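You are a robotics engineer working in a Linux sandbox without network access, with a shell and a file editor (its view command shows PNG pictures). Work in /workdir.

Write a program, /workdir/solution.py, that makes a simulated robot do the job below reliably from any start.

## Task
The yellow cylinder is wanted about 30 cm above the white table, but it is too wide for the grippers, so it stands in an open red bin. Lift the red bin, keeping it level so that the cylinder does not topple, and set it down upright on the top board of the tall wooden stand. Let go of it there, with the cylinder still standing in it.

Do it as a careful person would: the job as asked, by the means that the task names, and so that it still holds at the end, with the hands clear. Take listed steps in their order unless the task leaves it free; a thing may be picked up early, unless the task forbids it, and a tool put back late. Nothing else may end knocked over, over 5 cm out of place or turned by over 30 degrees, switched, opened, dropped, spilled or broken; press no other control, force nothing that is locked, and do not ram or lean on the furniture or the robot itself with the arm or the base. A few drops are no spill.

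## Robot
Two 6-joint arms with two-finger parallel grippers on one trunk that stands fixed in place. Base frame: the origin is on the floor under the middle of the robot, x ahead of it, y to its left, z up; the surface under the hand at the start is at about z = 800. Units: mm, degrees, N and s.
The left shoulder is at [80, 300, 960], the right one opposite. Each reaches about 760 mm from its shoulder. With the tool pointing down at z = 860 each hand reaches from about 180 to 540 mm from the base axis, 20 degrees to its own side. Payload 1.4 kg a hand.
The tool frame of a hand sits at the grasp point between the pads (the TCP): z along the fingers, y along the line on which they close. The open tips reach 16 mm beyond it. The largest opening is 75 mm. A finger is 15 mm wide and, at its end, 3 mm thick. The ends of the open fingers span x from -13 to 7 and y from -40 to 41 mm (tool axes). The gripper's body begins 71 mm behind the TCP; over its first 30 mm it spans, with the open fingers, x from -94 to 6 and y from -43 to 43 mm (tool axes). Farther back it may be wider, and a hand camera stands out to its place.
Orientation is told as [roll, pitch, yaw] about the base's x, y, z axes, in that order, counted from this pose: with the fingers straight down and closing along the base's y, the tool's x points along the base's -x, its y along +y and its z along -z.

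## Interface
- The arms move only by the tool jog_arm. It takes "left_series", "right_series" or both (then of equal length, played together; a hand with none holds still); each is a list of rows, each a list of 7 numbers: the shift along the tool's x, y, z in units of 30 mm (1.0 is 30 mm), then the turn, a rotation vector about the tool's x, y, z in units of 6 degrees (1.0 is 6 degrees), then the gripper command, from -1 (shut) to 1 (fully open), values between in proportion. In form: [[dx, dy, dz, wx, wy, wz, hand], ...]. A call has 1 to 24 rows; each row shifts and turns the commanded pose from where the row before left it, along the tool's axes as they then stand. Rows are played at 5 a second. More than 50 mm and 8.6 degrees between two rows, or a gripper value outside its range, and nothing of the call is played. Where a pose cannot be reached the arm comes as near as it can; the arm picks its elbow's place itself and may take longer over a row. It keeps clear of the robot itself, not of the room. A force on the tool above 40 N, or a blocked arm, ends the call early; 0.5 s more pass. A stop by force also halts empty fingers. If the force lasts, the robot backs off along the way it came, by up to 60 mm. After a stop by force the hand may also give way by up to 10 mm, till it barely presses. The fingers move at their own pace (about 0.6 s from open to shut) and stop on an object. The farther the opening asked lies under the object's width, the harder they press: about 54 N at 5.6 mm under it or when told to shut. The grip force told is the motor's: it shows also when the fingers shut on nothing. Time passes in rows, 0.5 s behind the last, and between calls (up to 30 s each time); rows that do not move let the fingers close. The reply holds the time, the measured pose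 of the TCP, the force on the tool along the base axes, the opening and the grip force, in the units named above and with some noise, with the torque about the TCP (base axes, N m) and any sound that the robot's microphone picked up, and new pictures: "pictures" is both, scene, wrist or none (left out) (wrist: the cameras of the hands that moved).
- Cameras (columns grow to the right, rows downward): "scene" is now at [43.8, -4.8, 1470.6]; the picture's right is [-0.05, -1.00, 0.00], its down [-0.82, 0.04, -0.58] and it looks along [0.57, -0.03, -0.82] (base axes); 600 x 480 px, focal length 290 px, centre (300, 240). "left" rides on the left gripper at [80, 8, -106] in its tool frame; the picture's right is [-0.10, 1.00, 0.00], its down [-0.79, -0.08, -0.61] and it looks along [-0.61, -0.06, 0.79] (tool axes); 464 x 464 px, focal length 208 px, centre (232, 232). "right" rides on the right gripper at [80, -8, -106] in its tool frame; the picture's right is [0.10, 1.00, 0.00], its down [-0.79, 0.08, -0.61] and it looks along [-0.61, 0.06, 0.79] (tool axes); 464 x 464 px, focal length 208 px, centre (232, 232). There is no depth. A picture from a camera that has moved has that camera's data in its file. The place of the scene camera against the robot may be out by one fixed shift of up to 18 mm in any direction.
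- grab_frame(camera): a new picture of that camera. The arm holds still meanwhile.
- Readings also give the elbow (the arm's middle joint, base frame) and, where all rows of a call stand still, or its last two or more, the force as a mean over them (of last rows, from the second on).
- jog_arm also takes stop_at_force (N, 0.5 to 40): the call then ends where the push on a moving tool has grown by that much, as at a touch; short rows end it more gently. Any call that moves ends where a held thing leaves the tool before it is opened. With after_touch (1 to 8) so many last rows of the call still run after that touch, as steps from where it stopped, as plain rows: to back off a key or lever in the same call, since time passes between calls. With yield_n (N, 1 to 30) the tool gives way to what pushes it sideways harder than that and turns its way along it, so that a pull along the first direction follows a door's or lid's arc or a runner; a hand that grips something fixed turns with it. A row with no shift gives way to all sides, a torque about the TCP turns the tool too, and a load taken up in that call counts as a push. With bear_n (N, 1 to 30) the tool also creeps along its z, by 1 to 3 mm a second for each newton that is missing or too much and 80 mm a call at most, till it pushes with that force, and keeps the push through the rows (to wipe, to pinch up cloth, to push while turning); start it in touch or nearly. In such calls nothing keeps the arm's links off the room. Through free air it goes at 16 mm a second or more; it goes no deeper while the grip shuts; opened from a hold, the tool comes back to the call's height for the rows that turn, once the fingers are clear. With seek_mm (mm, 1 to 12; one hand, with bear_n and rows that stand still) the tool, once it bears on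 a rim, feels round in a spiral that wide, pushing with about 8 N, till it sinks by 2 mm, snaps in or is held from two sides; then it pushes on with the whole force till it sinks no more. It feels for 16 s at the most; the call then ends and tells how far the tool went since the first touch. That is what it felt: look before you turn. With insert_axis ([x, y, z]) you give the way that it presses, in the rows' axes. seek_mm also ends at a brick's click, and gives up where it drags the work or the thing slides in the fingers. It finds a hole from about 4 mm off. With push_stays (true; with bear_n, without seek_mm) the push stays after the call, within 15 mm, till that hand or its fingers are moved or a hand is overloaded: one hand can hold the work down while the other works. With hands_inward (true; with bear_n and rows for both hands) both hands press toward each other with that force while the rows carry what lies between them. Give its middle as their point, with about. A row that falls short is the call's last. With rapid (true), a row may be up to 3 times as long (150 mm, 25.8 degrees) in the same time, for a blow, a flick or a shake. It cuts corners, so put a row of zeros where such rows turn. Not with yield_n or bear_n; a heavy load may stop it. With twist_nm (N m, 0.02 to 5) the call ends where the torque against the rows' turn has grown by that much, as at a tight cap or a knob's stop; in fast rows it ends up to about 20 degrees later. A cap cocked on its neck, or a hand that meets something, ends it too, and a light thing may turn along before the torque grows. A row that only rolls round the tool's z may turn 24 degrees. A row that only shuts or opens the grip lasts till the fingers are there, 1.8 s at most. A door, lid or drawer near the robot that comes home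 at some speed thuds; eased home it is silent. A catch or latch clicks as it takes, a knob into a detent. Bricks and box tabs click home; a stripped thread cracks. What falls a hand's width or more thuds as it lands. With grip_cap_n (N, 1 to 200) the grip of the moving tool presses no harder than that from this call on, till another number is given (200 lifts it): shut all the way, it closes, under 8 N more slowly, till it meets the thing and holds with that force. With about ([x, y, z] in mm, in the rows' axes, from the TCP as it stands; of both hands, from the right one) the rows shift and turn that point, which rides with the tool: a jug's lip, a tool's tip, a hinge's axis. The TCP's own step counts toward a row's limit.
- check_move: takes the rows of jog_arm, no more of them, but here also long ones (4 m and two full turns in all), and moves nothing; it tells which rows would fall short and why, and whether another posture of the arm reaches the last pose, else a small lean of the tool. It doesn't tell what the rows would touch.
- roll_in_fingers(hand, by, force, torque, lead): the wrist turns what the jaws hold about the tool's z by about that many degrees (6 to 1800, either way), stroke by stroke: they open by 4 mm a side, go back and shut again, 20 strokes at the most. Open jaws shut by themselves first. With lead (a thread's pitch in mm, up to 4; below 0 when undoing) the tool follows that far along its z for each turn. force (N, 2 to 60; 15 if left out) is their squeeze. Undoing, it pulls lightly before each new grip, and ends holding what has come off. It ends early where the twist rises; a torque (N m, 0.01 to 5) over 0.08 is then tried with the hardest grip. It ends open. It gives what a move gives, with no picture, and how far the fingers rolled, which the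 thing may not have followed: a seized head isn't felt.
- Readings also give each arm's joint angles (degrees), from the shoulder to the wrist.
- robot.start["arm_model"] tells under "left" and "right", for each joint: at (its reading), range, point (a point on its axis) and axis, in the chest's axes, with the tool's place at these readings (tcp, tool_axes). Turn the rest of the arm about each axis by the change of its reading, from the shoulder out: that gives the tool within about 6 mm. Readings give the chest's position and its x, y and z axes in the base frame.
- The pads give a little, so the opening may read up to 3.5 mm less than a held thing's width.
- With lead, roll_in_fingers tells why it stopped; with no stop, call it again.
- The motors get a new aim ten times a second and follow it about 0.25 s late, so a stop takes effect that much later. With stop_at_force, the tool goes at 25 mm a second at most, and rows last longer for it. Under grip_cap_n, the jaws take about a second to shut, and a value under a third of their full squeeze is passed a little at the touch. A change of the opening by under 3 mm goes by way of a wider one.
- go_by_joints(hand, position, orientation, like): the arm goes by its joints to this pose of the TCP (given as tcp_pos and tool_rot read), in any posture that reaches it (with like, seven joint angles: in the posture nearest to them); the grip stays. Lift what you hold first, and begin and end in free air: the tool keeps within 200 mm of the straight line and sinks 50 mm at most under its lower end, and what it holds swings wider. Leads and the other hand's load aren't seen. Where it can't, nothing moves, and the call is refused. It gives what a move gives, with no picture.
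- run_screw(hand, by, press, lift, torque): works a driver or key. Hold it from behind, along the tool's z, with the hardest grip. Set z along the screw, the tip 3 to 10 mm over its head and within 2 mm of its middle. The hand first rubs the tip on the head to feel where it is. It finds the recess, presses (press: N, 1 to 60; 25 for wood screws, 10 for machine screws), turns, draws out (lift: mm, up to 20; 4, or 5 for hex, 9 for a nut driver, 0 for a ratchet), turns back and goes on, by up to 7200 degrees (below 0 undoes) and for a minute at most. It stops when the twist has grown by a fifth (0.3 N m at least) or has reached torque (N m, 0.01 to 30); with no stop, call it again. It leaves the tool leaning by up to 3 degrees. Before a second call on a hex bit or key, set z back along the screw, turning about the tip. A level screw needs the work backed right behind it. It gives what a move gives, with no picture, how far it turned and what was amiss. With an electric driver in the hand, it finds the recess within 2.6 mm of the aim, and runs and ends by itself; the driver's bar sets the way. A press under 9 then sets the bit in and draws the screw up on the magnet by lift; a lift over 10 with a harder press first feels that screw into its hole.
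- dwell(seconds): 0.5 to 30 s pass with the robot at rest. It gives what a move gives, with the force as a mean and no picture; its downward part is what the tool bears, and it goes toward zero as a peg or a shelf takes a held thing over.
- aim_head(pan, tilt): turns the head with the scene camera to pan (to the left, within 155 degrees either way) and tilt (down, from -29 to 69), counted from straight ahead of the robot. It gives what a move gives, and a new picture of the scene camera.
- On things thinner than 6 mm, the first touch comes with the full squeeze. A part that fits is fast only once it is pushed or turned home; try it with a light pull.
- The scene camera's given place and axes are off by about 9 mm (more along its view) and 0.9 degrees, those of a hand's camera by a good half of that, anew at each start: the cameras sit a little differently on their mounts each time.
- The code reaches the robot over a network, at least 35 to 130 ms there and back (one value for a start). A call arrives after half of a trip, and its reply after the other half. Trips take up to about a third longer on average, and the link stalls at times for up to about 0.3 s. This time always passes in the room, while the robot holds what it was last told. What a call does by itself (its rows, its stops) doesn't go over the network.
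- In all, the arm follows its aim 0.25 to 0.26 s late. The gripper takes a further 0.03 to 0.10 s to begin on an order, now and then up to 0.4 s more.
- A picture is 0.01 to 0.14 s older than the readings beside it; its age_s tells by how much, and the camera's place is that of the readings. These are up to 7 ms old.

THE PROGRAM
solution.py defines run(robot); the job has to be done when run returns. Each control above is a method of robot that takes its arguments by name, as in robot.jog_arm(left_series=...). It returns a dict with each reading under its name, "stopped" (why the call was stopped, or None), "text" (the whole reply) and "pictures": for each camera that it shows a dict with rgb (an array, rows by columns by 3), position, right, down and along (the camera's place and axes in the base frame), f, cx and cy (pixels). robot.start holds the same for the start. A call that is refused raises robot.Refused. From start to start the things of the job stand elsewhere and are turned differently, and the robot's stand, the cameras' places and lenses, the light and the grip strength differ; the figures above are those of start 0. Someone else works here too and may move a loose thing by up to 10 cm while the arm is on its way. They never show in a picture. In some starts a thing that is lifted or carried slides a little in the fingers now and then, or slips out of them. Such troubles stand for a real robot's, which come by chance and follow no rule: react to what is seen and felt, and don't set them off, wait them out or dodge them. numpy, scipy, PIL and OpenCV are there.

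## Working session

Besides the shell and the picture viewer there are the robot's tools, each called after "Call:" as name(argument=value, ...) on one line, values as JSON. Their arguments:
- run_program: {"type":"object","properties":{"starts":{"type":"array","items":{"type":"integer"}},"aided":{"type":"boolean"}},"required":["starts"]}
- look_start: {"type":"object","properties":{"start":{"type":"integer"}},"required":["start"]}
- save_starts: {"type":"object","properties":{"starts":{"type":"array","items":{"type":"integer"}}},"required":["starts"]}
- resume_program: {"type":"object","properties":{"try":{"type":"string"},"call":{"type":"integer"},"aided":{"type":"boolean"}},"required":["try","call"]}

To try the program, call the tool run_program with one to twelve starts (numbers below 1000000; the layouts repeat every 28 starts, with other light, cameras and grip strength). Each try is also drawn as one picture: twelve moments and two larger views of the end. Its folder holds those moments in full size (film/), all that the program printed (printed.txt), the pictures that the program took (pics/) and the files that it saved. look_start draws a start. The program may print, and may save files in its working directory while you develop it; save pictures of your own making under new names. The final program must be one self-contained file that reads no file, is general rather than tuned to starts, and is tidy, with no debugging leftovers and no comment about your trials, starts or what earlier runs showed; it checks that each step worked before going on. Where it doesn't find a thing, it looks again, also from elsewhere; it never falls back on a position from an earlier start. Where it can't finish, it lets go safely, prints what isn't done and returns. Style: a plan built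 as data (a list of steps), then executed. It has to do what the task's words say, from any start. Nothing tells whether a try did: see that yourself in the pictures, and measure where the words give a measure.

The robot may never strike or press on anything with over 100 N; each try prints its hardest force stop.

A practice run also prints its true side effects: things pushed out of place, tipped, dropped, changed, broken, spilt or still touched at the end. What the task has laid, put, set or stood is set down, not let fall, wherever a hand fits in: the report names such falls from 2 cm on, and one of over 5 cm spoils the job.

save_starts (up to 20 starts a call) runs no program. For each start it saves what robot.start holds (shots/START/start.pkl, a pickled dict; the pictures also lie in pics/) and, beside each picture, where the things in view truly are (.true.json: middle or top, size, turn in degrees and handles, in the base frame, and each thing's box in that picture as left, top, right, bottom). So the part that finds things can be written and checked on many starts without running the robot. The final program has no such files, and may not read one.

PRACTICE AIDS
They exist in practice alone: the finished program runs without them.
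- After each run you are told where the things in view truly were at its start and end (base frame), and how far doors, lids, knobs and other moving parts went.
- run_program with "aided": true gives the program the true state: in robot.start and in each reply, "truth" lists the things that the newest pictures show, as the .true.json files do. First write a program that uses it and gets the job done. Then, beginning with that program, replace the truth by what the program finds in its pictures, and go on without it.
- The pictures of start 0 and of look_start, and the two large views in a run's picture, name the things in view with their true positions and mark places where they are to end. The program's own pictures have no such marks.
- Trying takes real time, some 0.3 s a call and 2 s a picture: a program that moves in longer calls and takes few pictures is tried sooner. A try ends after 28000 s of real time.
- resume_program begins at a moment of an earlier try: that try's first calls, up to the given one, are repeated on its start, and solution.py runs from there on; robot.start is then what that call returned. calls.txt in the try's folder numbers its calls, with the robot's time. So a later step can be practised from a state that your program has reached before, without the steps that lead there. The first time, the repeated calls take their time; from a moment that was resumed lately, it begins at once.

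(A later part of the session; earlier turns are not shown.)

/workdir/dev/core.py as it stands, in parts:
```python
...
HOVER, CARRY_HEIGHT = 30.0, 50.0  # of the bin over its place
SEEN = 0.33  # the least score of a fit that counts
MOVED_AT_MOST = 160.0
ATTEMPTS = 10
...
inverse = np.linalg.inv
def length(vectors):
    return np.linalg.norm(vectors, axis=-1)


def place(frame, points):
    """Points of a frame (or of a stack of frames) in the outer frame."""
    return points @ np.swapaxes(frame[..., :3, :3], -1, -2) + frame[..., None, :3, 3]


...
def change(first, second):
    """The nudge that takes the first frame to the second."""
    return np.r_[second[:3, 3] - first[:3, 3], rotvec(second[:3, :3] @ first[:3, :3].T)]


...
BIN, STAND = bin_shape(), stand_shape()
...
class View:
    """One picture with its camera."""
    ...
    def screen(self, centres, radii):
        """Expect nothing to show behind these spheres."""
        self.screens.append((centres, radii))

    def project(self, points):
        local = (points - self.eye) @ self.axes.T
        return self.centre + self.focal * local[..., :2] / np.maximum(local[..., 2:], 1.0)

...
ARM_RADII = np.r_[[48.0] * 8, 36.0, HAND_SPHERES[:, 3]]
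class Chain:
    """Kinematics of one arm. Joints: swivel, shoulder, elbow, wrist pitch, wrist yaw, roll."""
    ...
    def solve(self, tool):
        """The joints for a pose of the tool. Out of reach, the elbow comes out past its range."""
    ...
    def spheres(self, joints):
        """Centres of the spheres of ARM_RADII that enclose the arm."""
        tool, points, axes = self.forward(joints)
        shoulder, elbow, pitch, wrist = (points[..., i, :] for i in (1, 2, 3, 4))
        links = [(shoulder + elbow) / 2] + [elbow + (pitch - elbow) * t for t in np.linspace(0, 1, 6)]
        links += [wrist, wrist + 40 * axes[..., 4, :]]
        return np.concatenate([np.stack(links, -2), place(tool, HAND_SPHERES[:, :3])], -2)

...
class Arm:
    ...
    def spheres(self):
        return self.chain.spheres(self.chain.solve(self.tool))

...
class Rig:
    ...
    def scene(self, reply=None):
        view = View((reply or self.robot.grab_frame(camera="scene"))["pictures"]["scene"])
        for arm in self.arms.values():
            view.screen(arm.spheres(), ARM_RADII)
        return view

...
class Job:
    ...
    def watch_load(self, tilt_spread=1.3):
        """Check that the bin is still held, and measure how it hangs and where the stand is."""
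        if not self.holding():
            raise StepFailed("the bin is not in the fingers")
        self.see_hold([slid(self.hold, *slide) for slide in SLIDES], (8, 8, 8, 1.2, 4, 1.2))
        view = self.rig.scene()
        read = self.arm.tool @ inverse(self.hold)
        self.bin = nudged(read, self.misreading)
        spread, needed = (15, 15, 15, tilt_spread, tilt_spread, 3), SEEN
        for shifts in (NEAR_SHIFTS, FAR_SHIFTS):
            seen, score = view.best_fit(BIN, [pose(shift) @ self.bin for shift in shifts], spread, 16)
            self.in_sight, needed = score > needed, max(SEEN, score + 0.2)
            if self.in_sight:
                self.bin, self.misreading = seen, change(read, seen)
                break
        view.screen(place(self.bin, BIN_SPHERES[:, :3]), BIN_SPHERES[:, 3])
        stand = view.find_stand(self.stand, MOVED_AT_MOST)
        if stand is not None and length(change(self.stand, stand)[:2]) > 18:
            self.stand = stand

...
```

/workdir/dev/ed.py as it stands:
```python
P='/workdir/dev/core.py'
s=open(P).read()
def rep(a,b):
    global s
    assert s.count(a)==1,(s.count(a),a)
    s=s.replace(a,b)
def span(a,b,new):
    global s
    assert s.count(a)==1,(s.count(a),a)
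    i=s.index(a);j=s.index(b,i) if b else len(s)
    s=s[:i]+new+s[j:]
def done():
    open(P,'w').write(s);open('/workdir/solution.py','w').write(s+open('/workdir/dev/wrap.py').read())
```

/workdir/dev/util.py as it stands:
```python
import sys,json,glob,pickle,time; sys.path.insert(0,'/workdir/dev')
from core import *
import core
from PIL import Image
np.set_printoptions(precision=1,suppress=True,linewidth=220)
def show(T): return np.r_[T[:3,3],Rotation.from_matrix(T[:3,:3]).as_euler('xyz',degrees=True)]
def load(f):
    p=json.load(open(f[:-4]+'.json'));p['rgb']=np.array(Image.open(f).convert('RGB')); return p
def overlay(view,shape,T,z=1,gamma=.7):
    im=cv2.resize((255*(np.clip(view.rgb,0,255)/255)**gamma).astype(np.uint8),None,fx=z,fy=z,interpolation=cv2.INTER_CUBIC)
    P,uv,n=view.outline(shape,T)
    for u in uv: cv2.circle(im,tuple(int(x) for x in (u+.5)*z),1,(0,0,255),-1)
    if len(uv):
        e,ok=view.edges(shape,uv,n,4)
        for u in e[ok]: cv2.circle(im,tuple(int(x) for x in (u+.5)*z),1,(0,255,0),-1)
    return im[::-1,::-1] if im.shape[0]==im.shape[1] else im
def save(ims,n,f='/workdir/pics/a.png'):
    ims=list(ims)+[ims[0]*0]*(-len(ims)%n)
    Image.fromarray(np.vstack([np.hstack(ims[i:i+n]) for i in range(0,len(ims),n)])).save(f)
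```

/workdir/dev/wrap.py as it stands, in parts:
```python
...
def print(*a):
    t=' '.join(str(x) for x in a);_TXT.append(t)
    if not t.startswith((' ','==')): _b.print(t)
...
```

Call:
run_program(starts=[2,30,40,5,13,26], aided=true)

```text
start 2: the program ran to its end; ended at 98 s after 55 calls; force stops 0; side effects: none; picture: runs/034_start2/film.png
truly, at the start (base frame, mm): parts bin middle [339.0, 130.0, 862.0], turned -90.0 degrees; top of the tall wooden stand top [409.0, -170.0, 1100.0], turned -90.0 degrees; green octagonal prism middle [389.0, 400.0, 870.0], turned -90.0 degrees; tall wooden stand middle [409.0, -170.0, 950.0], turned -90.0 degrees; yellow cylinder middle [339.0, 130.0, 900.0], turned -90.0 degrees
truly, at the end (base frame, mm): parts bin middle [403.0, -168.0, 1162.0], turned -83.0 degrees; green octagonal prism middle [389.0, 400.0, 870.0], turned -90.0 degrees; tall wooden stand middle [409.0, -170.0, 950.0], turned -90.0 degrees; yellow cylinder middle [403.0, -168.0, 1200.0], turned -84.0 degrees; upper clamp knob middle [339.0, -695.0, 1109.0], turned to 0.0 degrees (shut 0.0, open 180.0)
truly, parts that move: upper clamp knob turns from 0 (shut) to 180 (open) degrees: 0 at the start, 0 to 0 on the way, 0 at the end
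GRIP right [-73. -56.] 5.0 8.7
Done: the bin stands on the top board with the cylinder upright in it.
tilts [1, 2, 0, 0, 1, 1, 2, 1, 1] pitch [55, 56, 56, 56, 56, 56, 56, 56, 56] gz [92, 91, 91, 91, 91, 91, 91, 91, 91] grip 51.4

start 30: the program ran to its end; ended at 112 s after 96 calls; force stops 0; side effects: none; picture: runs/034_start30/film.png
truly, at the start (base frame, mm): parts bin middle [339.0, 130.0, 862.0], turned -90.0 degrees; top of the tall wooden stand top [409.0, -170.0, 1100.0], turned -90.0 degrees; green octagonal prism middle [389.0, 400.0, 870.0], turned -90.0 degrees; tall wooden stand middle [409.0, -170.0, 950.0], turned -90.0 degrees; yellow cylinder middle [339.0, 130.0, 900.0], turned -90.0 degrees
truly, at the end (base frame, mm): parts bin middle [401.0, -166.0, 1162.0], turned -82.0 degrees; green octagonal prism middle [389.0, 400.0, 870.0], turned -90.0 degrees; tall wooden stand middle [409.0, -170.0, 950.0], turned -90.0 degrees; yellow cylinder middle [401.0, -167.0, 1200.0], turned -82.0 degrees; upper clamp knob middle [339.0, -695.0, 1109.0], turned to 0.0 degrees (shut 0.0, open 180.0)
truly, parts that move: upper clamp knob turns from 0 (shut) to 180 (open) degrees: 0 at the start, 0 to 0 on the way, 0 at the end
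GRIP right [-73. -53.] 5.0 6.6
Done: the bin stands on the top board with the cylinder upright in it.
tilts [2, 1, 0, 0, 0, 0, 1, 2, 1, 0, 1] pitch [54, 54, 54, 54, 54, 54, 54, 54, 55, 54, 54] gz [97, 97, 98, 97, 97, 98, 97, 97, 98, 98, 98] grip 51.5

start 40: the program ran to its end; ended at 76 s after 48 calls; force stops 0; side effects: none; picture: runs/034_start40/film.png
truly, at the start (base frame, mm): parts bin middle [450.0, -49.0, 862.0], turned -90.0 degrees; top of the tall wooden stand top [520.0, -349.0, 1100.0], turned -90.0 degrees; green octagonal prism middle [500.0, 221.0, 870.0], turned -90.0 degrees; tall wooden stand middle [520.0, -349.0, 950.0], turned -90.0 degrees; yellow cylinder middle [450.0, -49.0, 900.0], turned -90.0 degrees
truly, at the end (base frame, mm): parts bin middle [515.0, -347.0, 1162.0], turned -93.0 degrees; tall wooden stand middle [520.0, -349.0, 950.0], turned -90.0 degrees; upper clamp knob middle [339.0, -695.0, 1109.0], turned to 0.0 degrees (shut 0.0, open 180.0); yellow cylinder middle [517.0, -348.0, 1200.0], turned -94.0 degrees; green octagonal prism middle [500.0, 221.0, 870.0], turned -90.0 degrees
truly, parts that move: camera swivel turns from -75 (shut) to 30 (open) degrees: -0 at the start, -0 to -0 on the way, -0 at the end; depth camera turns from 0 (shut) to 35 (open) degrees: 20 at the start, 20 to 20 on the way, 20 at the end; upper clamp knob turns from 0 (shut) to 180 (open) degrees: 0 at the start, 0 to 0 on the way, 0 at the end
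GRIP right [-73. -65.] -5.0 0.5
Done: the bin stands on the top board with the cylinder upright in it.
tilts [1, 0, 0, 1, 0, 1, 0, 1, 1] pitch [65, 65, 65, 65, 65, 65, 65, 65, 65] gz [94, 94, 94, 93, 94, 94, 93, 94, 94] grip 56.7

start 5: the program ran to its end; ended at 77 s after 48 calls; force stops 0; side effects: none; picture: runs/034_start5/film.png
truly, at the start (base frame, mm): parts bin middle [450.0, -98.0, 862.0], turned -90.0 degrees; top of the tall wooden stand top [520.0, -398.0, 1100.0], turned -90.0 degrees; green octagonal prism middle [500.0, 172.0, 870.0], turned -90.0 degrees; tall wooden stand middle [520.0, -398.0, 950.0], turned -90.0 degrees; yellow cylinder middle [450.0, -98.0, 900.0], turned -90.0 degrees
truly, at the end (base frame, mm): parts bin middle [514.0, -391.0, 1162.0], turned -97.0 degrees; tall wooden stand middle [520.0, -398.0, 950.0], turned -90.0 degrees; yellow cylinder middle [515.0, -391.0, 1200.0], turned -96.0 degrees; upper clamp knob middle [339.0, -745.0, 1109.0], turned to 0.0 degrees (shut 0.0, open 180.0)
truly, parts that move: camera swivel turns from -75 (shut) to 30 (open) degrees: -0 at the start, -0 to -0 on the way, -0 at the end; depth camera turns from 0 (shut) to 35 (open) degrees: 20 at the start, 20 to 20 on the way, 20 at the end; upper clamp knob turns from 0 (shut) to 180 (open) degrees: 0 at the start, 0 to 0 on the way, 0 at the end
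GRIP right [-73. -65.] -10.0 0.8
Done: the bin stands on the top board with the cylinder upright in it.
tilts [1, 1, 0, 0, 0, 1, 1, 1, 1] pitch [65, 65, 65, 65, 66, 65, 65, 65, 65] gz [92, 93, 93, 93, 93, 93, 93, 93, 93] grip 54.8

start 13: the program ran to its end; ended at 81 s after 49 calls; force stops 0; side effects: none; picture: runs/034_start13/film.png
truly, at the start (base frame, mm): parts bin middle [450.0, 332.0, 862.0], turned -90.0 degrees; top of the tall wooden stand top [520.0, 32.0, 1100.0], turned -90.0 degrees; green octagonal prism middle [500.0, 602.0, 870.0], turned -90.0 degrees; yellow cylinder middle [450.0, 332.0, 900.0], turned -90.0 degrees; tall wooden stand middle [520.0, 32.0, 950.0], turned -90.0 degrees
truly, at the end (base frame, mm): parts bin middle [518.0, 31.0, 1162.0], turned -102.0 degrees; upper clamp knob middle [339.0, -645.0, 1109.0], turned to 0.0 degrees (shut 0.0, open 180.0); green octagonal prism middle [500.0, 602.0, 870.0], turned -90.0 degrees
truly, parts that move: upper clamp knob turns from 0 (shut) to 180 (open) degrees: 0 at the start, 0 to 0 on the way, 0 at the end
GRIP left [ 73. -68.] -10.0 4.4
Done: the bin stands on the top board with the cylinder upright in it.
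tilts [1, 0, 3, 0, 1, 4, 3, 1, 1] pitch [67, 69, 71, 71, 70, 74, 73, 73, 73] gz [91, 94, 91, 92, 91, 93, 92, 93, 93] grip 55.7

start 26: the program ran to its end; ended at 82 s after 52 calls; force stops 0; side effects: none; picture: runs/034_start26/film.png
truly, at the start (base frame, mm): parts bin middle [379.0, 180.0, 862.0], turned -90.0 degrees; top of the tall wooden stand top [449.0, -120.0, 1100.0], turned -90.0 degrees; green octagonal prism middle [429.0, 450.0, 870.0], turned -90.0 degrees; tall wooden stand middle [449.0, -120.0, 950.0], turned -90.0 degrees; yellow cylinder middle [379.0, 180.0, 900.0], turned -90.0 degrees
truly, at the end (base frame, mm): parts bin middle [447.0, -119.0, 1162.0], turned -82.0 degrees; upper clamp knob middle [339.0, -645.0, 1109.0], turned to 0.0 degrees (shut 0.0, open 180.0); green octagonal prism middle [429.0, 450.0, 870.0], turned -90.0 degrees; tall wooden stand middle [449.0, -120.0, 950.0], turned -90.0 degrees; yellow cylinder middle [447.0, -119.0, 1200.0], turned -82.0 degrees
truly, parts that move: upper clamp knob turns from 0 (shut) to 180 (open) degrees: 0 at the start, 0 to 0 on the way, 0 at the end
GRIP right [-73. -59.] 5.0 2.8
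Done: the bin stands on the top board with the cylinder upright in it.
tilts [1, 1, 1, 3, 1, 1, 0, 3, 0, 1] pitch [59, 60, 60, 63, 63, 63, 63, 66, 66, 66] gz [93, 94, 95, 97, 96, 96, 96, 98, 99, 98] grip 52.1
```

View /workdir/runs/034_start13/film.png

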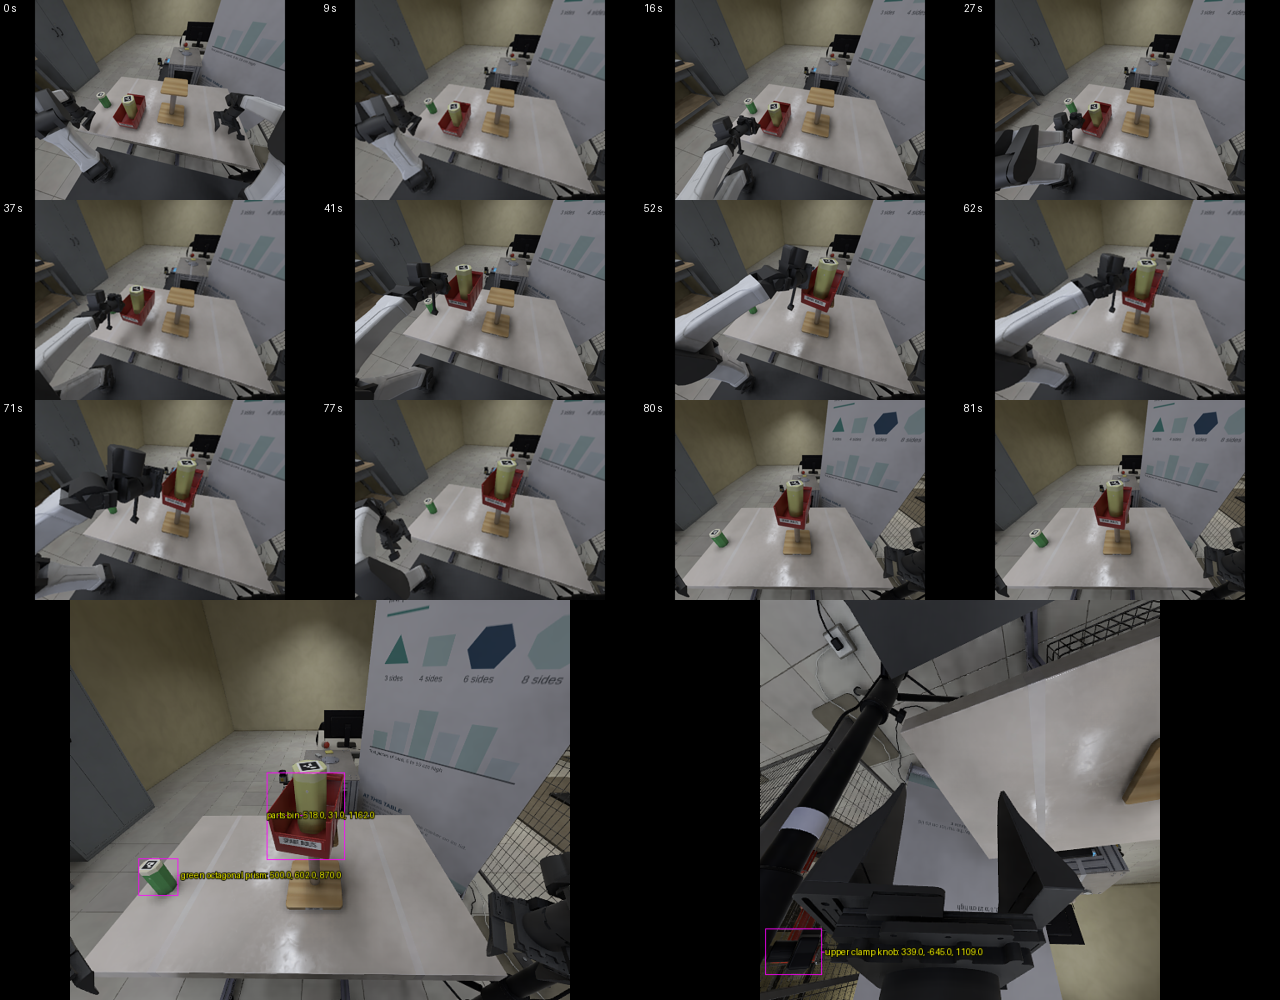

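```bash
cd /workdir; grep -v "^     fit" runs/034_start30/log.txt | cut -c1-230 | head -70
```

```text
== find the bin and the stand t 0.0 cpu 0.5
== choose a hand and a grip t 2.9 cpu 4.0
GRIP right [-73. -53.] 5.0 6.6
== park the free hand t 2.9 cpu 4.1
   mv #3 t 12.4 left aim [ 146.4  449.4 1016.     0.   -15.    60. ] err [-1.  -0.7  1.4  0.2 -0.3  0.1] F [2.6, 0.5, 2.3] gap 74.8 0.1 q [ 60. -25. 115.  75.  -0.   0.]
== bring the hand before the bin t 12.4 cpu 5.5
   mv #6 t 26.4 right aim [231.7  53.9 975.   -0.  -53.    0.6] err [ 0.4  0.6  0.9  0.6  0.3 -0.1] F [1.2, -1.8, 1.4] gap 43.1 0.0 q [ 79.  15.  96.  54. -52.  72.]
== put the fingers astride the wall t 26.4 cpu 7.8
   hold True [-117.9  -71.6  172.6    4.8  -52.9   -0.6]
   mv #9 t 29.2 right aim [250.   50.7 948.9  -4.8 -53.    1.2] err [-0.4  1.   0.9  0.2  0.1  0. ] F [-0.5, 0.0, 1.4] gap 43.1 0.0 q [ 77.  19.  97.  50. -52.  67.]
   hold True [-103.3  -72.3  147.8   -1.   -53.6   -0.3]
   mv #11 t 31.5 right aim [281.8  47.1 894.   -3.8 -52.4   1.5] err [-0.1  0.7  1.6  0.2 -0.5 -0.1] F [0.1, -0.2, 1.1] gap 43.1 0.0 q [ 72.  22. 107.  31. -49.  59.]
   hold True [-69.8 -77.   94.8  -0.1 -53.4  -0.3]
   mv #13 t 32.8 right aim [280.5  50.9 892.   -3.7 -52.    1.8] err [-1.6 -1.9 -0.5 -0.3 -0.1 -0. ] F [-0.1, -3.7, -0.6] gap 43.1 0.1 q [ 72.  22. 106.  31. -49.  59.]
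   hold True [-71.2 -76.9  90.3  -0.7 -52.5  -0.1]
   mv #15 t 34.1 right aim [280.6  54.9 894.5  -3.  -52.5   1.9] err [-0.2 -1.2  0.2 -0.2  0.  -0.2] F [-0.3, -2.3, -1.3] gap 43.1 0.0 q [ 72.  22. 106.  30. -49.  59.]
   hold True [-69.5 -72.1  93.4   0.1 -52.9  -0.1]
== grip the wall t 34.1 cpu 8.5
   mv #17 t 36.8 right aim [280.6  54.9 894.5  -3.  -52.5   1.9] err [-0.   0.5  0.2  0.5 -0.  -0.4] F [0.5, -1.6, 0.3] gap 2.7 51.5 q [ 72.  22. 106.  30. -49.  59.]
   hold True [-74.3 -75.9  97.1  -1.  -54.1  -3.3]
   LOAD bin [355.  138.8 769.    1.3   1.1   1.3] misread [  9.2   4.3 -24.6   2.7  -0.3  -3.4] TRUE [('parts', [339.0, 133.0, 863.0], 0.0, 0, [800.0, 925.0]), ('yello', [339.0, 133.0, 900.0], 0.0, 0, [804.0, 996.0])]
== lift the bin and level it t 36.8 cpu 9.4
   mv #20 t 40.7 right aim [293.   74.6 954.9   2.9 -59.   -0. ] err [-13.2 -15.9 -30.2  -6.9   5.4   2.3] F [0.1, 0.9, -6.9] gap 2.7 51.4 q [ 73.  19. 100.  33. -54.  60.]
   hold True [-74.2 -76.2  96.8  -0.4 -54.   -3.4]
   LOAD bin [362.4 146.2 783.4  -0.8   0.4   1.8] misread [ 16.9  10.4 -39.1   2.6  -0.2  -3.8] TRUE [('parts', [335.0, 137.0, 890.0], 1.0, 2, [823.0, 957.0]), ('yello', [335.0, 138.0, 927.0], 1.0, 2, [829.0, 1025.0])]
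   mv #26 t 44.6 right aim [284.1  65.9 968.3   3.8 -59.3  -0.5] err [-12.9 -14.1 -30.   -6.8   5.3   2.5] F [1.4, 5.0, -4.8] gap 2.7 50.8 q [ 74.  16. 101.  36. -55.  62.]
   hold True [-73.9 -75.6  97.7  -0.6 -54.4  -2.9]
   LOAD bin [364.8 145.2 786.3   0.2   0.4   1.3] misread [ 27.1  15.9 -50.5   2.5  -0.1  -3.5] TRUE [('parts', [328.0, 129.0, 905.0], 0.0, 2, [838.0, 971.0]), ('yello', [327.0, 130.0, 942.0], 1.0, 2, [844.0, 1040.0])]
   mv #32 t 48.7 right aim [273.   58.9 980.    3.5 -59.7  -0.5] err [-13.1 -13.3 -29.4  -6.8   5.3   2.6] F [0.5, 3.3, -6.9] gap 2.7 50.6 q [ 75.  14. 100.  40. -56.  64.]
   hold True [-73.9 -75.5  97.   -0.5 -54.3  -3. ]
   LOAD bin [346.9 135.  807.9  -0.2   0.    1.5] misread [ 19.8  12.5 -42.    2.6   0.   -3.5] TRUE [('parts', [316.0, 123.0, 917.0], 1.0, 2, [849.0, 985.0]), ('yello', [315.0, 124.0, 955.0], 1.0, 2, [856.0, 1053.0])]
== carry the bin over the board t 48.7 cpu 11.9
   mv #41 t 58.5 right aim [ 277.9   31.1 1089.2    4.   -59.8    4.2] err [-10.4 -10.7 -28.8  -7.4   4.9   2.4] F [0.0, 0.3, -7.4] gap 2.7 51.4 q [ 73.   4.  89.  52. -52.  53.]
   hold True [-73.3 -74.9  97.2  -0.5 -54.1  -2.4]
   LOAD bin [348.8 114.2 918.2   0.2  -0.3   5.4] misread [ 19.8  12.5 -42.    2.6   0.   -3.5] TRUE [('parts', [314.0, 106.0, 1029.0], 6.0, 2, [961.0, 1097.0]), ('yello', [313.0, 107.0, 1067.0], 6.0, 2, [968.0, 1165.0])]
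   mv #49 t 64.8 right aim [ 282.9   -0.2 1183.5    3.9  -59.8   11.6] err [ -8.7  -8.1 -32.4  -8.4   4.2   2.4] F [-0.8, 0.9, -7.4] gap 2.7 51.2 q [ 68.   0.  72.  63. -45.  40.]
   hold True [-74.1 -75.2  97.9  -0.7 -54.3  -2.8]
   LOAD bin [ 326.5  100.3 1010.2   -0.3    0.4   14. ] misread [  2.8  19.9 -38.9   2.3   0.4  -2.8] TRUE [('parts', [309.0, 85.0, 1121.0], 13.0, 3, [1052.0, 1190.0]), ('yello', [308.0, 86.0, 1158.0], 13.0, 3, [1060.0, 1257.0])]
   mv #59 t 72.0 right aim [ 334.2  -73.4 1294.9    2.   -62.4   26.6] err [ -6.2  -7.4 -36.   -7.9   6.1   1.1] F [-5.1, -2.2, -13.7] gap 2.7 51.1 q [ 46.   7.  33.  78. -16.  11.]
   hold True [-72.9 -74.9  97.1  -0.1 -54.1  -2. ]
   LOAD bin [ 352.1   14.7 1163.7   -0.8   -0.9   27.1] misread [-2.6 -1.9  5.4  1.9 -0.9 -2.6] TRUE [('parts', [343.0, 18.0, 1233.0], 27.0, 3, [1164.0, 1302.0]), ('yello', [341.0, 19.0, 1271.0], 27.0, 3, [1172.0, 1369.0])]
   mv #68 t 78.8 right aim [ 359.3 -137.2 1275.7    1.4  -61.9   22.5] err [ -7.6  -8.4 -33.6  -5.8   6.7   0.4] F [2.5, 2.1, 1.9] gap 2.7 51.0 q [31. -4. 53. 69. -7.  5.]
   hold True [-72.2 -76.   96.7  -0.2 -53.9  -1.9]
   LOAD bin [ 386.   -56.  1148.5   -1.3   -1.1   21.3] misread [ 0.7 -7.5  5.4  0.5 -1.6 -3.5] TRUE [('parts', [376.0, -51.0, 1218.0], 22.0, 2, [1150.0, 1286.0]), ('yello', [375.0, -51.0, 1255.0], 22.0, 2, [1157.0, 1353.0])]
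   mv #77 t 85.2 right aim [ 367.9 -247.8 1267.6    1.   -60.7    8.1] err [-11.1  -5.6 -30.9  -3.1   7.7   0.2] F [-0.7, 0.4, -7.7] gap 2.7 50.7 q [ 10. -10.  60.  69.  -1.   2.]
   hold True [-74.2 -76.   98.3  -0.7 -54.9  -3.3]
   LOAD bin [ 414.  -180.3 1144.    -0.6   -0.4    6.4] misread [  3.3 -15.2   8.5  -0.   -2.6  -5.1] TRUE [('parts', [404.0, -173.0, 1213.0], 7.0, 1, [1148.0, 1278.0]), ('yello', [403.0, -173.0, 1251.0], 7.0, 1, [1154.0, 1348.0])
   mv #83 t 89.3 right aim [ 368.7 -244.6 1247.     1.7  -60.3    8. ] err [-12.6  -6.4 -31.2  -3.3   8.   -0.2] F [2.5, 0.1, 0.5] gap 2.7 51.0 q [ 11. -13.  69.  64.  -1.   3.]
   hold True [-74.2 -75.5  97.8  -0.7 -54.4  -3.3]
   LOAD bin [ 414.3 -179.1 1122.3   -0.3    0.     5.8] misread [  4.  -16.2   7.   -0.3  -2.5  -5.1] TRUE [('parts', [405.0, -171.0, 1192.0], 6.0, 1, [1128.0, 1256.0]), ('yello', [405.0, -172.0, 1229.0], 7.0, 1, [1133.0, 1326.0])
== set the bin on the board t 89.3 cpu 20.7
   mv #86 t 95.0 right aim [ 356.5 -248.8 1183.6   -1.   -51.3    8.8] err [-1.3  0.6  2.8 -0.2 -0.5  0.4] F [-0.7, -1.4, 5.1] gap 2.7 50.8 q [ 11. -17.  83.  63.  -2.   1.]
   hold True [-74.2 -75.6  97.8  -0.8 -54.3  -3. ]
   LOAD bin [ 411.5 -174.5 1093.2   -1.    -0.     7.5] misread [  4.1 -14.2   8.5  -0.1  -2.7  -4.7] TRUE [('parts', [402.0, -167.0, 1163.0], 8.0, 1, [1099.0, 1228.0]), ('yello', [402.0, -167.0, 1201.0], 8.0, 1, [1104.0, 1298.0])
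   mv #89 t 97.3 right aim [ 355.2 -248.2 1183.4   -1.3  -51.7    9.3] err [-0.9 -0.4  3.7  0.1 -0.9  0.1] F [-0.4, 0.1, 2.4] gap 2.7 51.1 q [ 11. -18.  83.  63.  -2.   0.]
== check how it stands t 97.3 cpu 21.4
== let go and draw back t 97.3 cpu 21.4
   mv #90 t 100.3 right aim [ 355.2 -248.2 1183.4   -1.3  -51.7    9.3] err [-0.6  0.1  1.  -0.2 -0.6  0.1] F [1.4, 0.1, 2.0] gap 43.4 0.1 q [ 11. -18.  83.  63.  -2.   0.]
   mv #91 t 103.4 right aim [ 267.8 -264.1 1229.7   -0.4  -69.4   12.2] err [ 0.4 -0.4 -0.9 -0.  -0.4 -0. ] F [0.1, 1.2, 0.3] gap 43.4 0.0 q [  6. -41.  94.  59.   6.  -3.]
== take the hand away t 103.4 cpu 21.5
   mv #93 t 108.9 right aim [ 216.5 -373.2 1016.     0.   -15.   -25. ] err [-1.4  0.6  0.5  0.   0.3  0.2] F [0.0, 0.5, 2.7] gap 43.4 0.1 q [-25. -25. 115.  75.  -0.   0.]
== check the result t 108.9 cpu 23.2
Done: the bin stands on the top board with the cylinder upright in it.
tilts [2, 1, 0, 0, 0, 0, 1, 2, 1, 0, 1] pitch [54, 54, 54, 54, 54, 54, 54, 54, 55, 54, 54] gz [97, 97, 98, 97, 97, 98, 97, 97, 98, 98, 98] grip 51.5
```

```bash
cd /workdir/dev; cat > t32.py <<'E'
from util import *
import re
rows=[]
for d in sorted(glob.glob('../runs/0[23]*_start*')):
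    if d[8:11]<'025': continue
    try: txt=open(d+'/log.txt').read().split('\n');log=pickle.load(open(d+'/log.pkl','rb'))
    except Exception: continue
    sc=[];scores=[]
    for l in txt:
        if l.startswith('   hold'): sc=[]
        if l.startswith('     fit scene red'): sc.append(float(l.split()[-1]))
        if l.startswith('   LOAD'): scores.append(max(sc) if sc else 0)
    for k,(l,s) in enumerate(zip(log,scores)):
        if not l['truth']: continue
        c=np.array(l['truth'][0][1]) if l['truth'][0][0]=='parts' else np.array(l['truth'][1][1])
        seen=place(l['bin'],np.array([[0,0,62.5]]))[0]
        ray=c-[44,0,1470];ray/=length(ray)
        e=seen-c
        rows.append((s,e@ray,length(e-ray*(e@ray)),d[8:],k,l['step'][:12]))
S=np.array([r[:3] for r in rows])
for lo,hi in [(0,.33),(.33,.4),(.4,.45),(.45,.5),(.5,.6),(.6,.7),(.7,1)]:
    m=(S[:,0]>=lo)&(S[:,0]<hi)
    if m.any(): print(lo,hi,m.sum(),np.percentile(S[m,1],[0,5,50,95,100]),np.percentile(S[m,2],[50,95,100]))
for r in rows:
    if abs(r[1])>22: print('%.2f %.0f %.0f'%r[:3],*r[3:])
E
python t32.py; ls ../runs/034_start30/pics | head -30
```

```text
0 0.33 34 [-30.7 -20.5  12.5  33.4  36. ] [18.  65.2 68.4]
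0.33 0.4 30 [-4.7  4.3 29.7 44.1 59.6] [15.4 24.4 25.6]
0.4 0.45 33 [-5.2  1.5 22.8 36.4 52.8] [12.8 24.6 25. ]
0.45 0.5 31 [ 2.1  4.9 24.4 39.7 68.8] [14.  20.2 25.4]
0.5 0.6 53 [-6.1 -4.4 10.4 38.1 56.8] [ 9.9 19.3 25.9]
0.6 0.7 92 [-23.9 -12.6   9.   34.6  43.1] [12.2 25.3 26.3]
0.7 1 336 [-26.2 -13.3   9.6  24.5  36.6] [ 8.6 21.7 25.7]
0.50 32 15 025_start11 0 grip the wal
0.38 32 15 025_start11 2 lift the bin
0.57 26 13 025_start11 3 carry the bi
0.46 22 15 025_start11 7 carry the bi
0.49 30 15 025_start11 8 carry the bi
0.44 36 15 025_start11 9 carry the bi
0.49 28 15 025_start11 10 set the bin 
0.42 28 13 025_start11 11 grip the wal
0.43 27 14 025_start11 12 lift the bin
0.37 31 15 025_start11 13 lift the bin
0.47 25 14 025_start11 14 carry the bi
0.40 34 3 025_start30 1 lift the bin
0.50 32 4 025_start30 2 lift the bin
0.51 32 15 027_start11 0 grip the wal
0.51 44 16 027_start11 1 lift the bin
0.48 41 16 027_start11 2 lift the bin
0.45 30 16 027_start11 3 lift the bin
0.40 29 16 027_start11 4 lift the bin
0.48 33 14 027_start11 5 carry the bi
0.48 28 15 027_start11 13 set the bin 
0.45 32 16 027_start11 14 grip the wal
0.42 37 16 027_start11 15 lift the bin
0.35 36 15 027_start11 16 lift the bin
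0.42 22 14 027_start11 19 set the bin 
0.50 24 8 027_start25 29 lift the bin
0.44 23 11 027_start25 39 set the bin 
0.16 -31 55 027_start34 1 lift the bin
0.80 -23 13 027_start35 7 carry the bi
0.83 -25 12 027_start35 8 carry the bi
0.82 -26 10 027_start35 9 set the bin 
0.43 28 10 027_start36 0 grip the wal
0.24 26 11 027_start36 1 lift the bin
0.31 26 11 027_start36 2 lift the bin
0.29 26 10 027_start36 3 lift the bin
0.28 23 6 027_start36 4 carry the bi
0.32 23 7 027_start36 5 carry the bi
0.32 28 10 027_start36 6 set the bin 
0.37 29 11 027_start36 11 lift the bin
0.28 30 12 027_start36 12 carry the bi
0.47 24 8 027_start36 13 carry the bi
0.49 25 6 027_start37 3 carry the bi
0.46 33 15 028_start11 0 grip the wal
0.46 39 16 028_start11 1 lift the bin
0.37 38 17 028_start11 2 lift the bin
0.52 23 13 028_start11 3 carry the bi
0.62 27 12 028_start11 4 carry the bi
0.49 23 14 029_start11 0 grip the wal
0.46 24 14 029_start11 1 lift the bin
0.38 38 15 029_start11 2 lift the bin
0.50 29 15 029_start11 3 carry the bi
0.44 23 19 029_start27 0 grip the wal
0.43 30 21 029_start27 2 lift the bin
0.16 33 19 029_start27 3 carry the bi
0.20 36 17 029_start27 4 carry the bi
0.73 -26 4 029_start29 3 carry the bi
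0.74 22 5 029_start38 10 carry the bi
0.72 23 5 029_start38 11 carry the bi
0.42 31 25 029_start39 0 grip the wal
0.35 41 23 029_start39 1 lift the bin
0.39 27 25 029_start39 2 lift the bin
0.58 32 26 029_start39 3 carry the bi
0.78 22 18 029_start41 3 carry the bi
0.58 31 22 029_start42 0 grip the wal
0.34 32 22 029_start42 1 lift the bin
0.35 35 22 029_start42 2 lift the bin
0.33 32 21 029_start42 3 carry the bi
0.32 34 24 029_start42 4 carry the bi
0.38 44 23 029_start42 5 set the bin 
0.40 32 22 029_start42 6 grip the wal
0.35 44 23 029_start42 7 lift the bin
0.33 43 22 029_start42 8 lift the bin
0.46 30 22 029_start42 9 carry the bi
0.59 34 16 029_start42 11 carry the bi
0.59 32 13 029_start42 12 carry the bi
0.61 34 9 029_start42 13 carry the bi
0.63 37 9 029_start42 14 carry the bi
0.64 35 9 029_start42 15 set the bin 
0.40 32 25 030_start39 0 grip the wal
0.34 28 26 030_start39 1 lift the bin
0.40 36 25 030_start39 2 lift the bin
0.48 28 25 030_start39 3 carry the bi
0.61 41 22 030_start42 0 grip the wal
0.60 43 23 030_start42 1 lift the bin
0.60 40 22 030_start42 2 lift the bin
0.66 32 22 030_start42 3 carry the bi
0.73 28 20 030_start42 4 carry the bi
0.82 28 17 030_start42 5 carry the bi
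0.74 32 12 030_start42 6 carry the bi
0.79 36 8 030_start42 7 carry the bi
0.78 37 8 030_start42 8 carry the bi
0.76 36 9 030_start42 9 set the bin 
0.41 27 6 030_start44 0 grip the wal
0.35 31 8 030_start44 1 lift the bin
0.36 30 8 030_start44 2 lift the bin
0.36 26 8 030_start44 3 carry the bi
0.66 25 25 030_start45 1 lift the bin
0.64 24 25 030_start45 2 lift the bin
0.80 23 17 030_start45 7 carry the bi
0.74 22 18 030_start45 8 carry the bi
0.82 24 19 030_start45 9 set the bin 
0.69 22 11 030_start47 0 grip the wal
0.81 23 7 030_start47 8 carry the bi
0.81 25 8 030_start47 9 carry the bi
0.73 24 8 030_start47 10 carry the bi
0.74 24 9 030_start47 11 set the bin 
0.78 25 2 030_start51 0 grip the wal
0.78 28 2 030_start51 1 lift the bin
0.78 26 2 030_start51 2 lift the bin
0.80 25 2 030_start51 3 grip the wal
0.77 25 2 030_start51 4 lift the bin
0.72 24 3 030_start51 5 lift the bin
0.74 24 2 030_start51 6 carry the bi
0.75 26 1 030_start51 7 carry the bi
0.64 24 1 030_start51 8 carry the bi
0.74 30 3 030_start51 10 carry the bi
0.78 23 3 030_start51 12 carry the bi
0.77 24 3 030_start51 13 set the bin 
0.68 -24 15 030_start52 3 carry the bi
0.36 28 9 032_start36 0 grip the wal
0.35 26 13 032_start36 1 lift the bin
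0.31 31 13 032_start36 2 carry the bi
0.21 -22 46 032_start37 1 lift the bin
0.38 23 5 032_start37 2 carry the bi
0.84 25 18 032_start45 8 carry the bi
0.86 29 18 032_start45 9 carry the bi
0.87 25 18 032_start45 10 set the bin 
0.50 25 18 034_start2 1 lift the bin
0.40 24 21 034_start26 1 lift the bin
0.30 29 22 034_start26 2 carry the bi
0.45 36 3 034_start30 0 grip the wal
0.41 53 5 034_start30 1 lift the bin
0.47 69 8 034_start30 2 lift the bin
0.52 57 7 034_start30 3 lift the bin
0.36 60 6 034_start30 4 carry the bi
0.56 51 16 034_start30 5 carry the bi
000_left.json
000_left.png
000_right.json
000_right.png
000_scene.json
000_scene.png
001_scene.json
001_scene.png
010_scene.json
010_scene.png
011_right.json
011_right.png
013_right.json
013_right.png
016_right.json
016_right.png
018_right.json
018_right.png
020_right.json
020_right.png
023_right.json
023_right.png
024_scene.json
024_scene.png
026_right.json
026_right.png
027_scene.json
027_scene.png
032_right.json
032_right.png
```

```bash
cd /workdir/dev; ls ../runs/034_start30/pics/*scene.png; cat > t33.py <<'E'
from util import *
d='../runs/034_start30'
log=pickle.load(open(d+'/log.pkl','rb'))
fs=sorted(glob.glob(d+'/pics/*scene.png'))[3:]
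ims=[]
for l,f in list(zip(log,fs))[:6]:
    v=View(load(f));ch=Chain(l['base']);v.screen(ch.spheres(ch.solve(l['tool'])),ARM_RADII)
    im=overlay(v,BIN,l['bin'],3);c=(v.project(l['bin'][:3,3]+[0,0,60])*3).astype(int)
    im=np.pad(im,((300,300),(300,300),(0,0)));ims.append(im[c[1]+50:c[1]+550,c[0]+50:c[0]+550])
save(ims,3)
E
python t33.py
```

```text
../runs/034_start30/pics/000_scene.png
../runs/034_start30/pics/001_scene.png
../runs/034_start30/pics/010_scene.png
../runs/034_start30/pics/024_scene.png
../runs/034_start30/pics/027_scene.png
../runs/034_start30/pics/033_scene.png
../runs/034_start30/pics/039_scene.png
../runs/034_start30/pics/049_scene.png
../runs/034_start30/pics/058_scene.png
../runs/034_start30/pics/069_scene.png
../runs/034_start30/pics/079_scene.png
../runs/034_start30/pics/089_scene.png
../runs/034_start30/pics/095_scene.png
../runs/034_start30/pics/099_scene.png
../runs/034_start30/pics/104_scene.png
../runs/034_start30/pics/107_scene.png
../runs/034_start30/pics/108_scene.png
../runs/034_start30/pics/109_scene.png
```

View /workdir/pics/a.png

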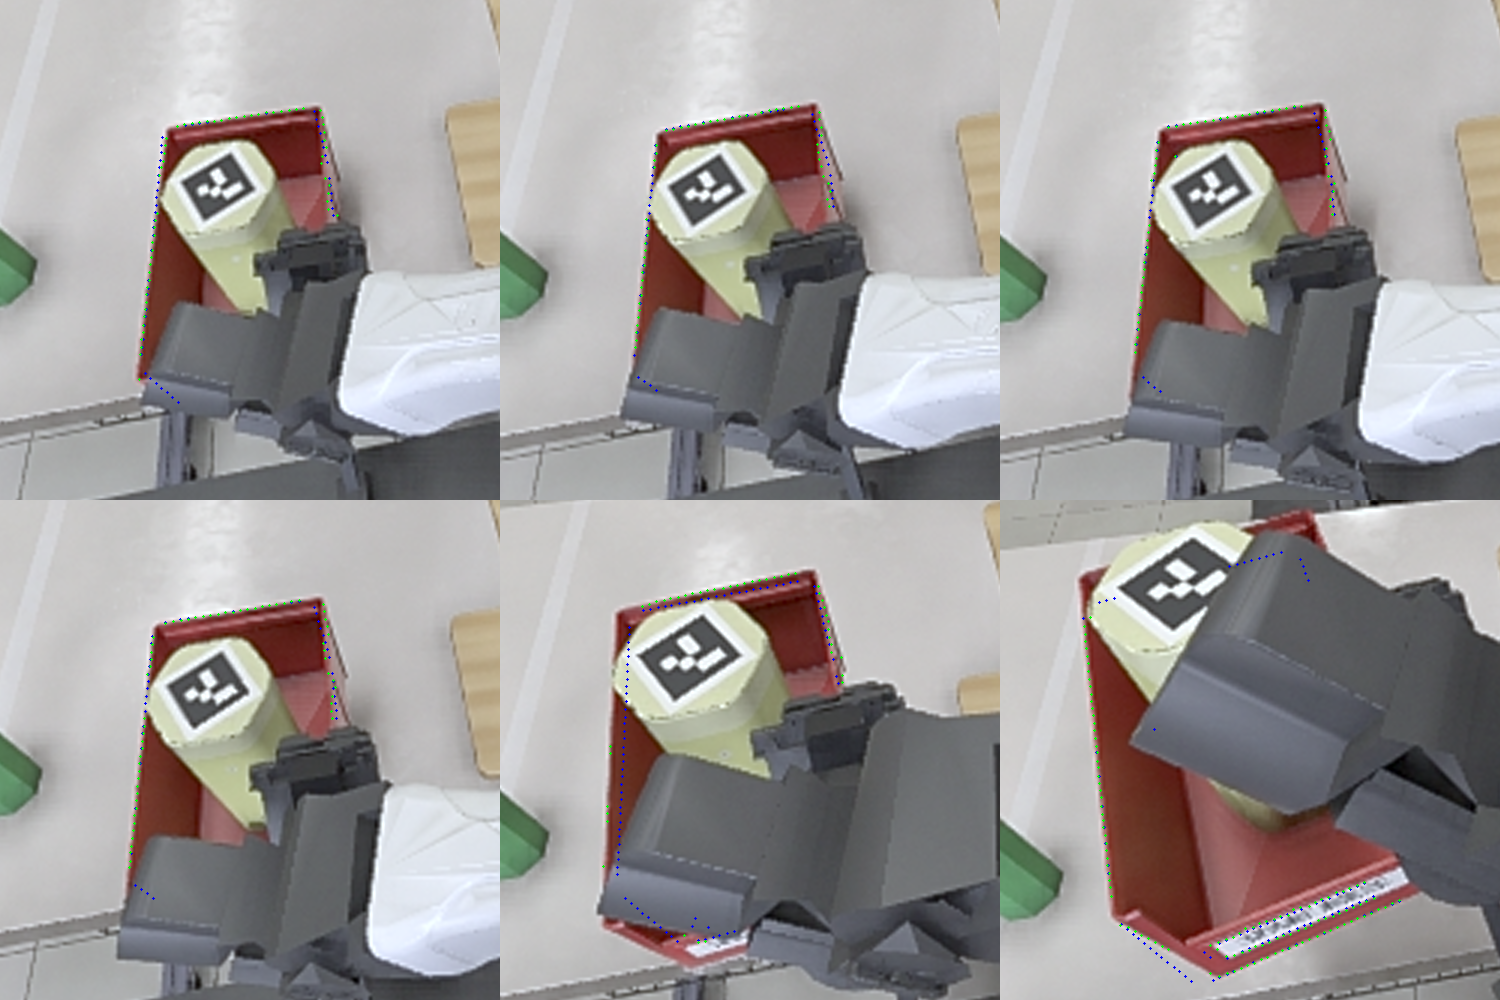

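```bash
cd /workdir/dev; cat > t34.py <<'E'
from util import *
import re
res={}
for thr in (0,0.5,0.55,0.6,0.65):
  A=[];B=[];n=0
  for d in sorted(glob.glob('../runs/0[23]*_start*')):
    if d[8:11]<'027': continue
    try: txt=open(d+'/log.txt').read().split('\n');log=pickle.load(open(d+'/log.pkl','rb'))
    except Exception: continue
    sc=[];scores=[];first=None;orig=[]
    for l in txt:
        if l.startswith('   hold'): sc=[]
        if l.startswith('     fit scene red') and 'None' not in l: sc.append(float(l.split()[-1]));last=np.array(l.split('[')[1].split(']')[0].split(),float)[:3]
        if l.startswith('GRIP'): first=last
        if l.startswith('   LOAD'): scores.append(max(sc) if sc else 0);orig.append(first)
    for k,(l,s,o) in enumerate(zip(log,scores,orig)):
        read=(l['tool']@inverse(l['hold']))[:3,3];seen=l['bin'][:3,3].copy();eye=np.array([44,0,1470.])
        if l['step'].startswith('grip'): mis=o-read
        pred=read+mis
        if s<.33 and thr: seen=pred
        elif s<thr: seen=eye+(seen-eye)*length(pred-eye)/length(seen-eye)
        mis=seen-read
        if not l['truth']: continue
        c=np.array([t for t in l['truth'] if t[0]=='parts'][0][1])
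        ray=c-eye;ray/=length(ray)
        e=(seen+62.5*l['bin'][:3,2]-c)@ray
        if l['step'].startswith('lift'): A.append(e)
        if l['step'].startswith('set the bin on'): B.append(e);n+=s<thr
  print(thr,'lift',np.percentile(A,[0,5,50,95,100]),'board',np.percentile(B,[0,5,50,95,100]),n,len(B))
E
python t34.py
```

```text
0 lift [-30.7  -6.   11.8  42.9  68.8] board [-26.2  -9.1  14.2  24.9  36. ] 0 44
0.5 lift [-30.7  -5.2  10.6  41.1  56.8] board [-26.2  -9.1  14.2  33.3  36. ] 1 44
0.55 lift [-30.7  -6.4  10.3  25.5  43.1] board [-26.2  -9.1  14.2  33.3  36. ] 1 44
0.6 lift [-30.7  -4.2  10.3  25.5  43.1] board [-26.2  -9.1  14.2  33.3  36. ] 1 44
0.65 lift [-30.7  -4.2  10.3  25.5  32.2] board [-26.2  -9.1  14.2  33.7  36. ] 2 44
```

```bash
cd /workdir/dev; sed -i "s/B.append(e);n+=s<thr/B.append(e);n+=s<thr;(s<.7 or e>30) and print('   ',d,k,s,round(e),scores)/" t34.py; sed -i 's/for thr in (0,0.5,0.55,0.6,0.65)/for thr in (0,0.6)/' t34.py; python t34.py
```

```text
    ../runs/029_start42 15 0.64 35 [0.58, 0.34, 0.35, 0.33, 0.32, 0.38, 0.4, 0.35, 0.33, 0.46, 0.51, 0.59, 0.59, 0.61, 0.63, 0.64]
    ../runs/030_start42 9 0.76 36 [0.61, 0.6, 0.6, 0.66, 0.73, 0.82, 0.74, 0.79, 0.78, 0.76]
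    ../runs/030_start46 10 0.66 8 [0.6, 0.43, 0.43, 0.43, 0.53, 0.5, 0.45, 0.59, 0.71, 0.67, 0.66]
    ../runs/031_start45 9 0.1 18 [0.0, 0.0, 0.0, 0.0, 0.01, 0.07, 0.11, 0.09, 0.1, 0.1, 0.8, 0.65, 0.75, 0.79, 0.85, 0.83]
0 lift [-30.7  -6.   11.8  42.9  68.8] board [-26.2  -9.1  14.2  24.9  36. ] 0 44
    ../runs/029_start42 15 0.64 35 [0.58, 0.34, 0.35, 0.33, 0.32, 0.38, 0.4, 0.35, 0.33, 0.46, 0.51, 0.59, 0.59, 0.61, 0.63, 0.64]
    ../runs/030_start42 9 0.76 36 [0.61, 0.6, 0.6, 0.66, 0.73, 0.82, 0.74, 0.79, 0.78, 0.76]
    ../runs/030_start46 10 0.66 8 [0.6, 0.43, 0.43, 0.43, 0.53, 0.5, 0.45, 0.59, 0.71, 0.67, 0.66]
    ../runs/031_start45 9 0.1 35 [0.0, 0.0, 0.0, 0.0, 0.01, 0.07, 0.11, 0.09, 0.1, 0.1, 0.8, 0.65, 0.75, 0.79, 0.85, 0.83]
0.6 lift [-30.7  -4.2  10.3  25.5  43.1] board [-26.2  -9.1  14.2  33.3  36. ] 1 44
```

```bash
cd /workdir/dev; python - <<'E'
from ed import *
rep('''SEEN = 0.33  # the least score of a fit that counts
''','''SEEN, CLEARLY_SEEN = 0.33, 0.55  # the least scores of a fit
''')
rep('''            if self.in_sight:
                self.bin, self.misreading = seen, change(read, seen)
''','''            if self.in_sight:
                if score < CLEARLY_SEEN:  # a partly hidden bin shows its direction, but not its distance
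                    sight = seen[:3, 3] - view.eye
                    seen[:3, 3] = view.eye + sight * length(self.bin[:3, 3] - view.eye) / length(sight)
                self.bin, self.misreading = seen, change(read, seen)
''')
done()
E
awk 'length>120' core.py; python -m pyflakes core.py 2>&1 | head
```

```text
python3.13: No module named pyflakes
```

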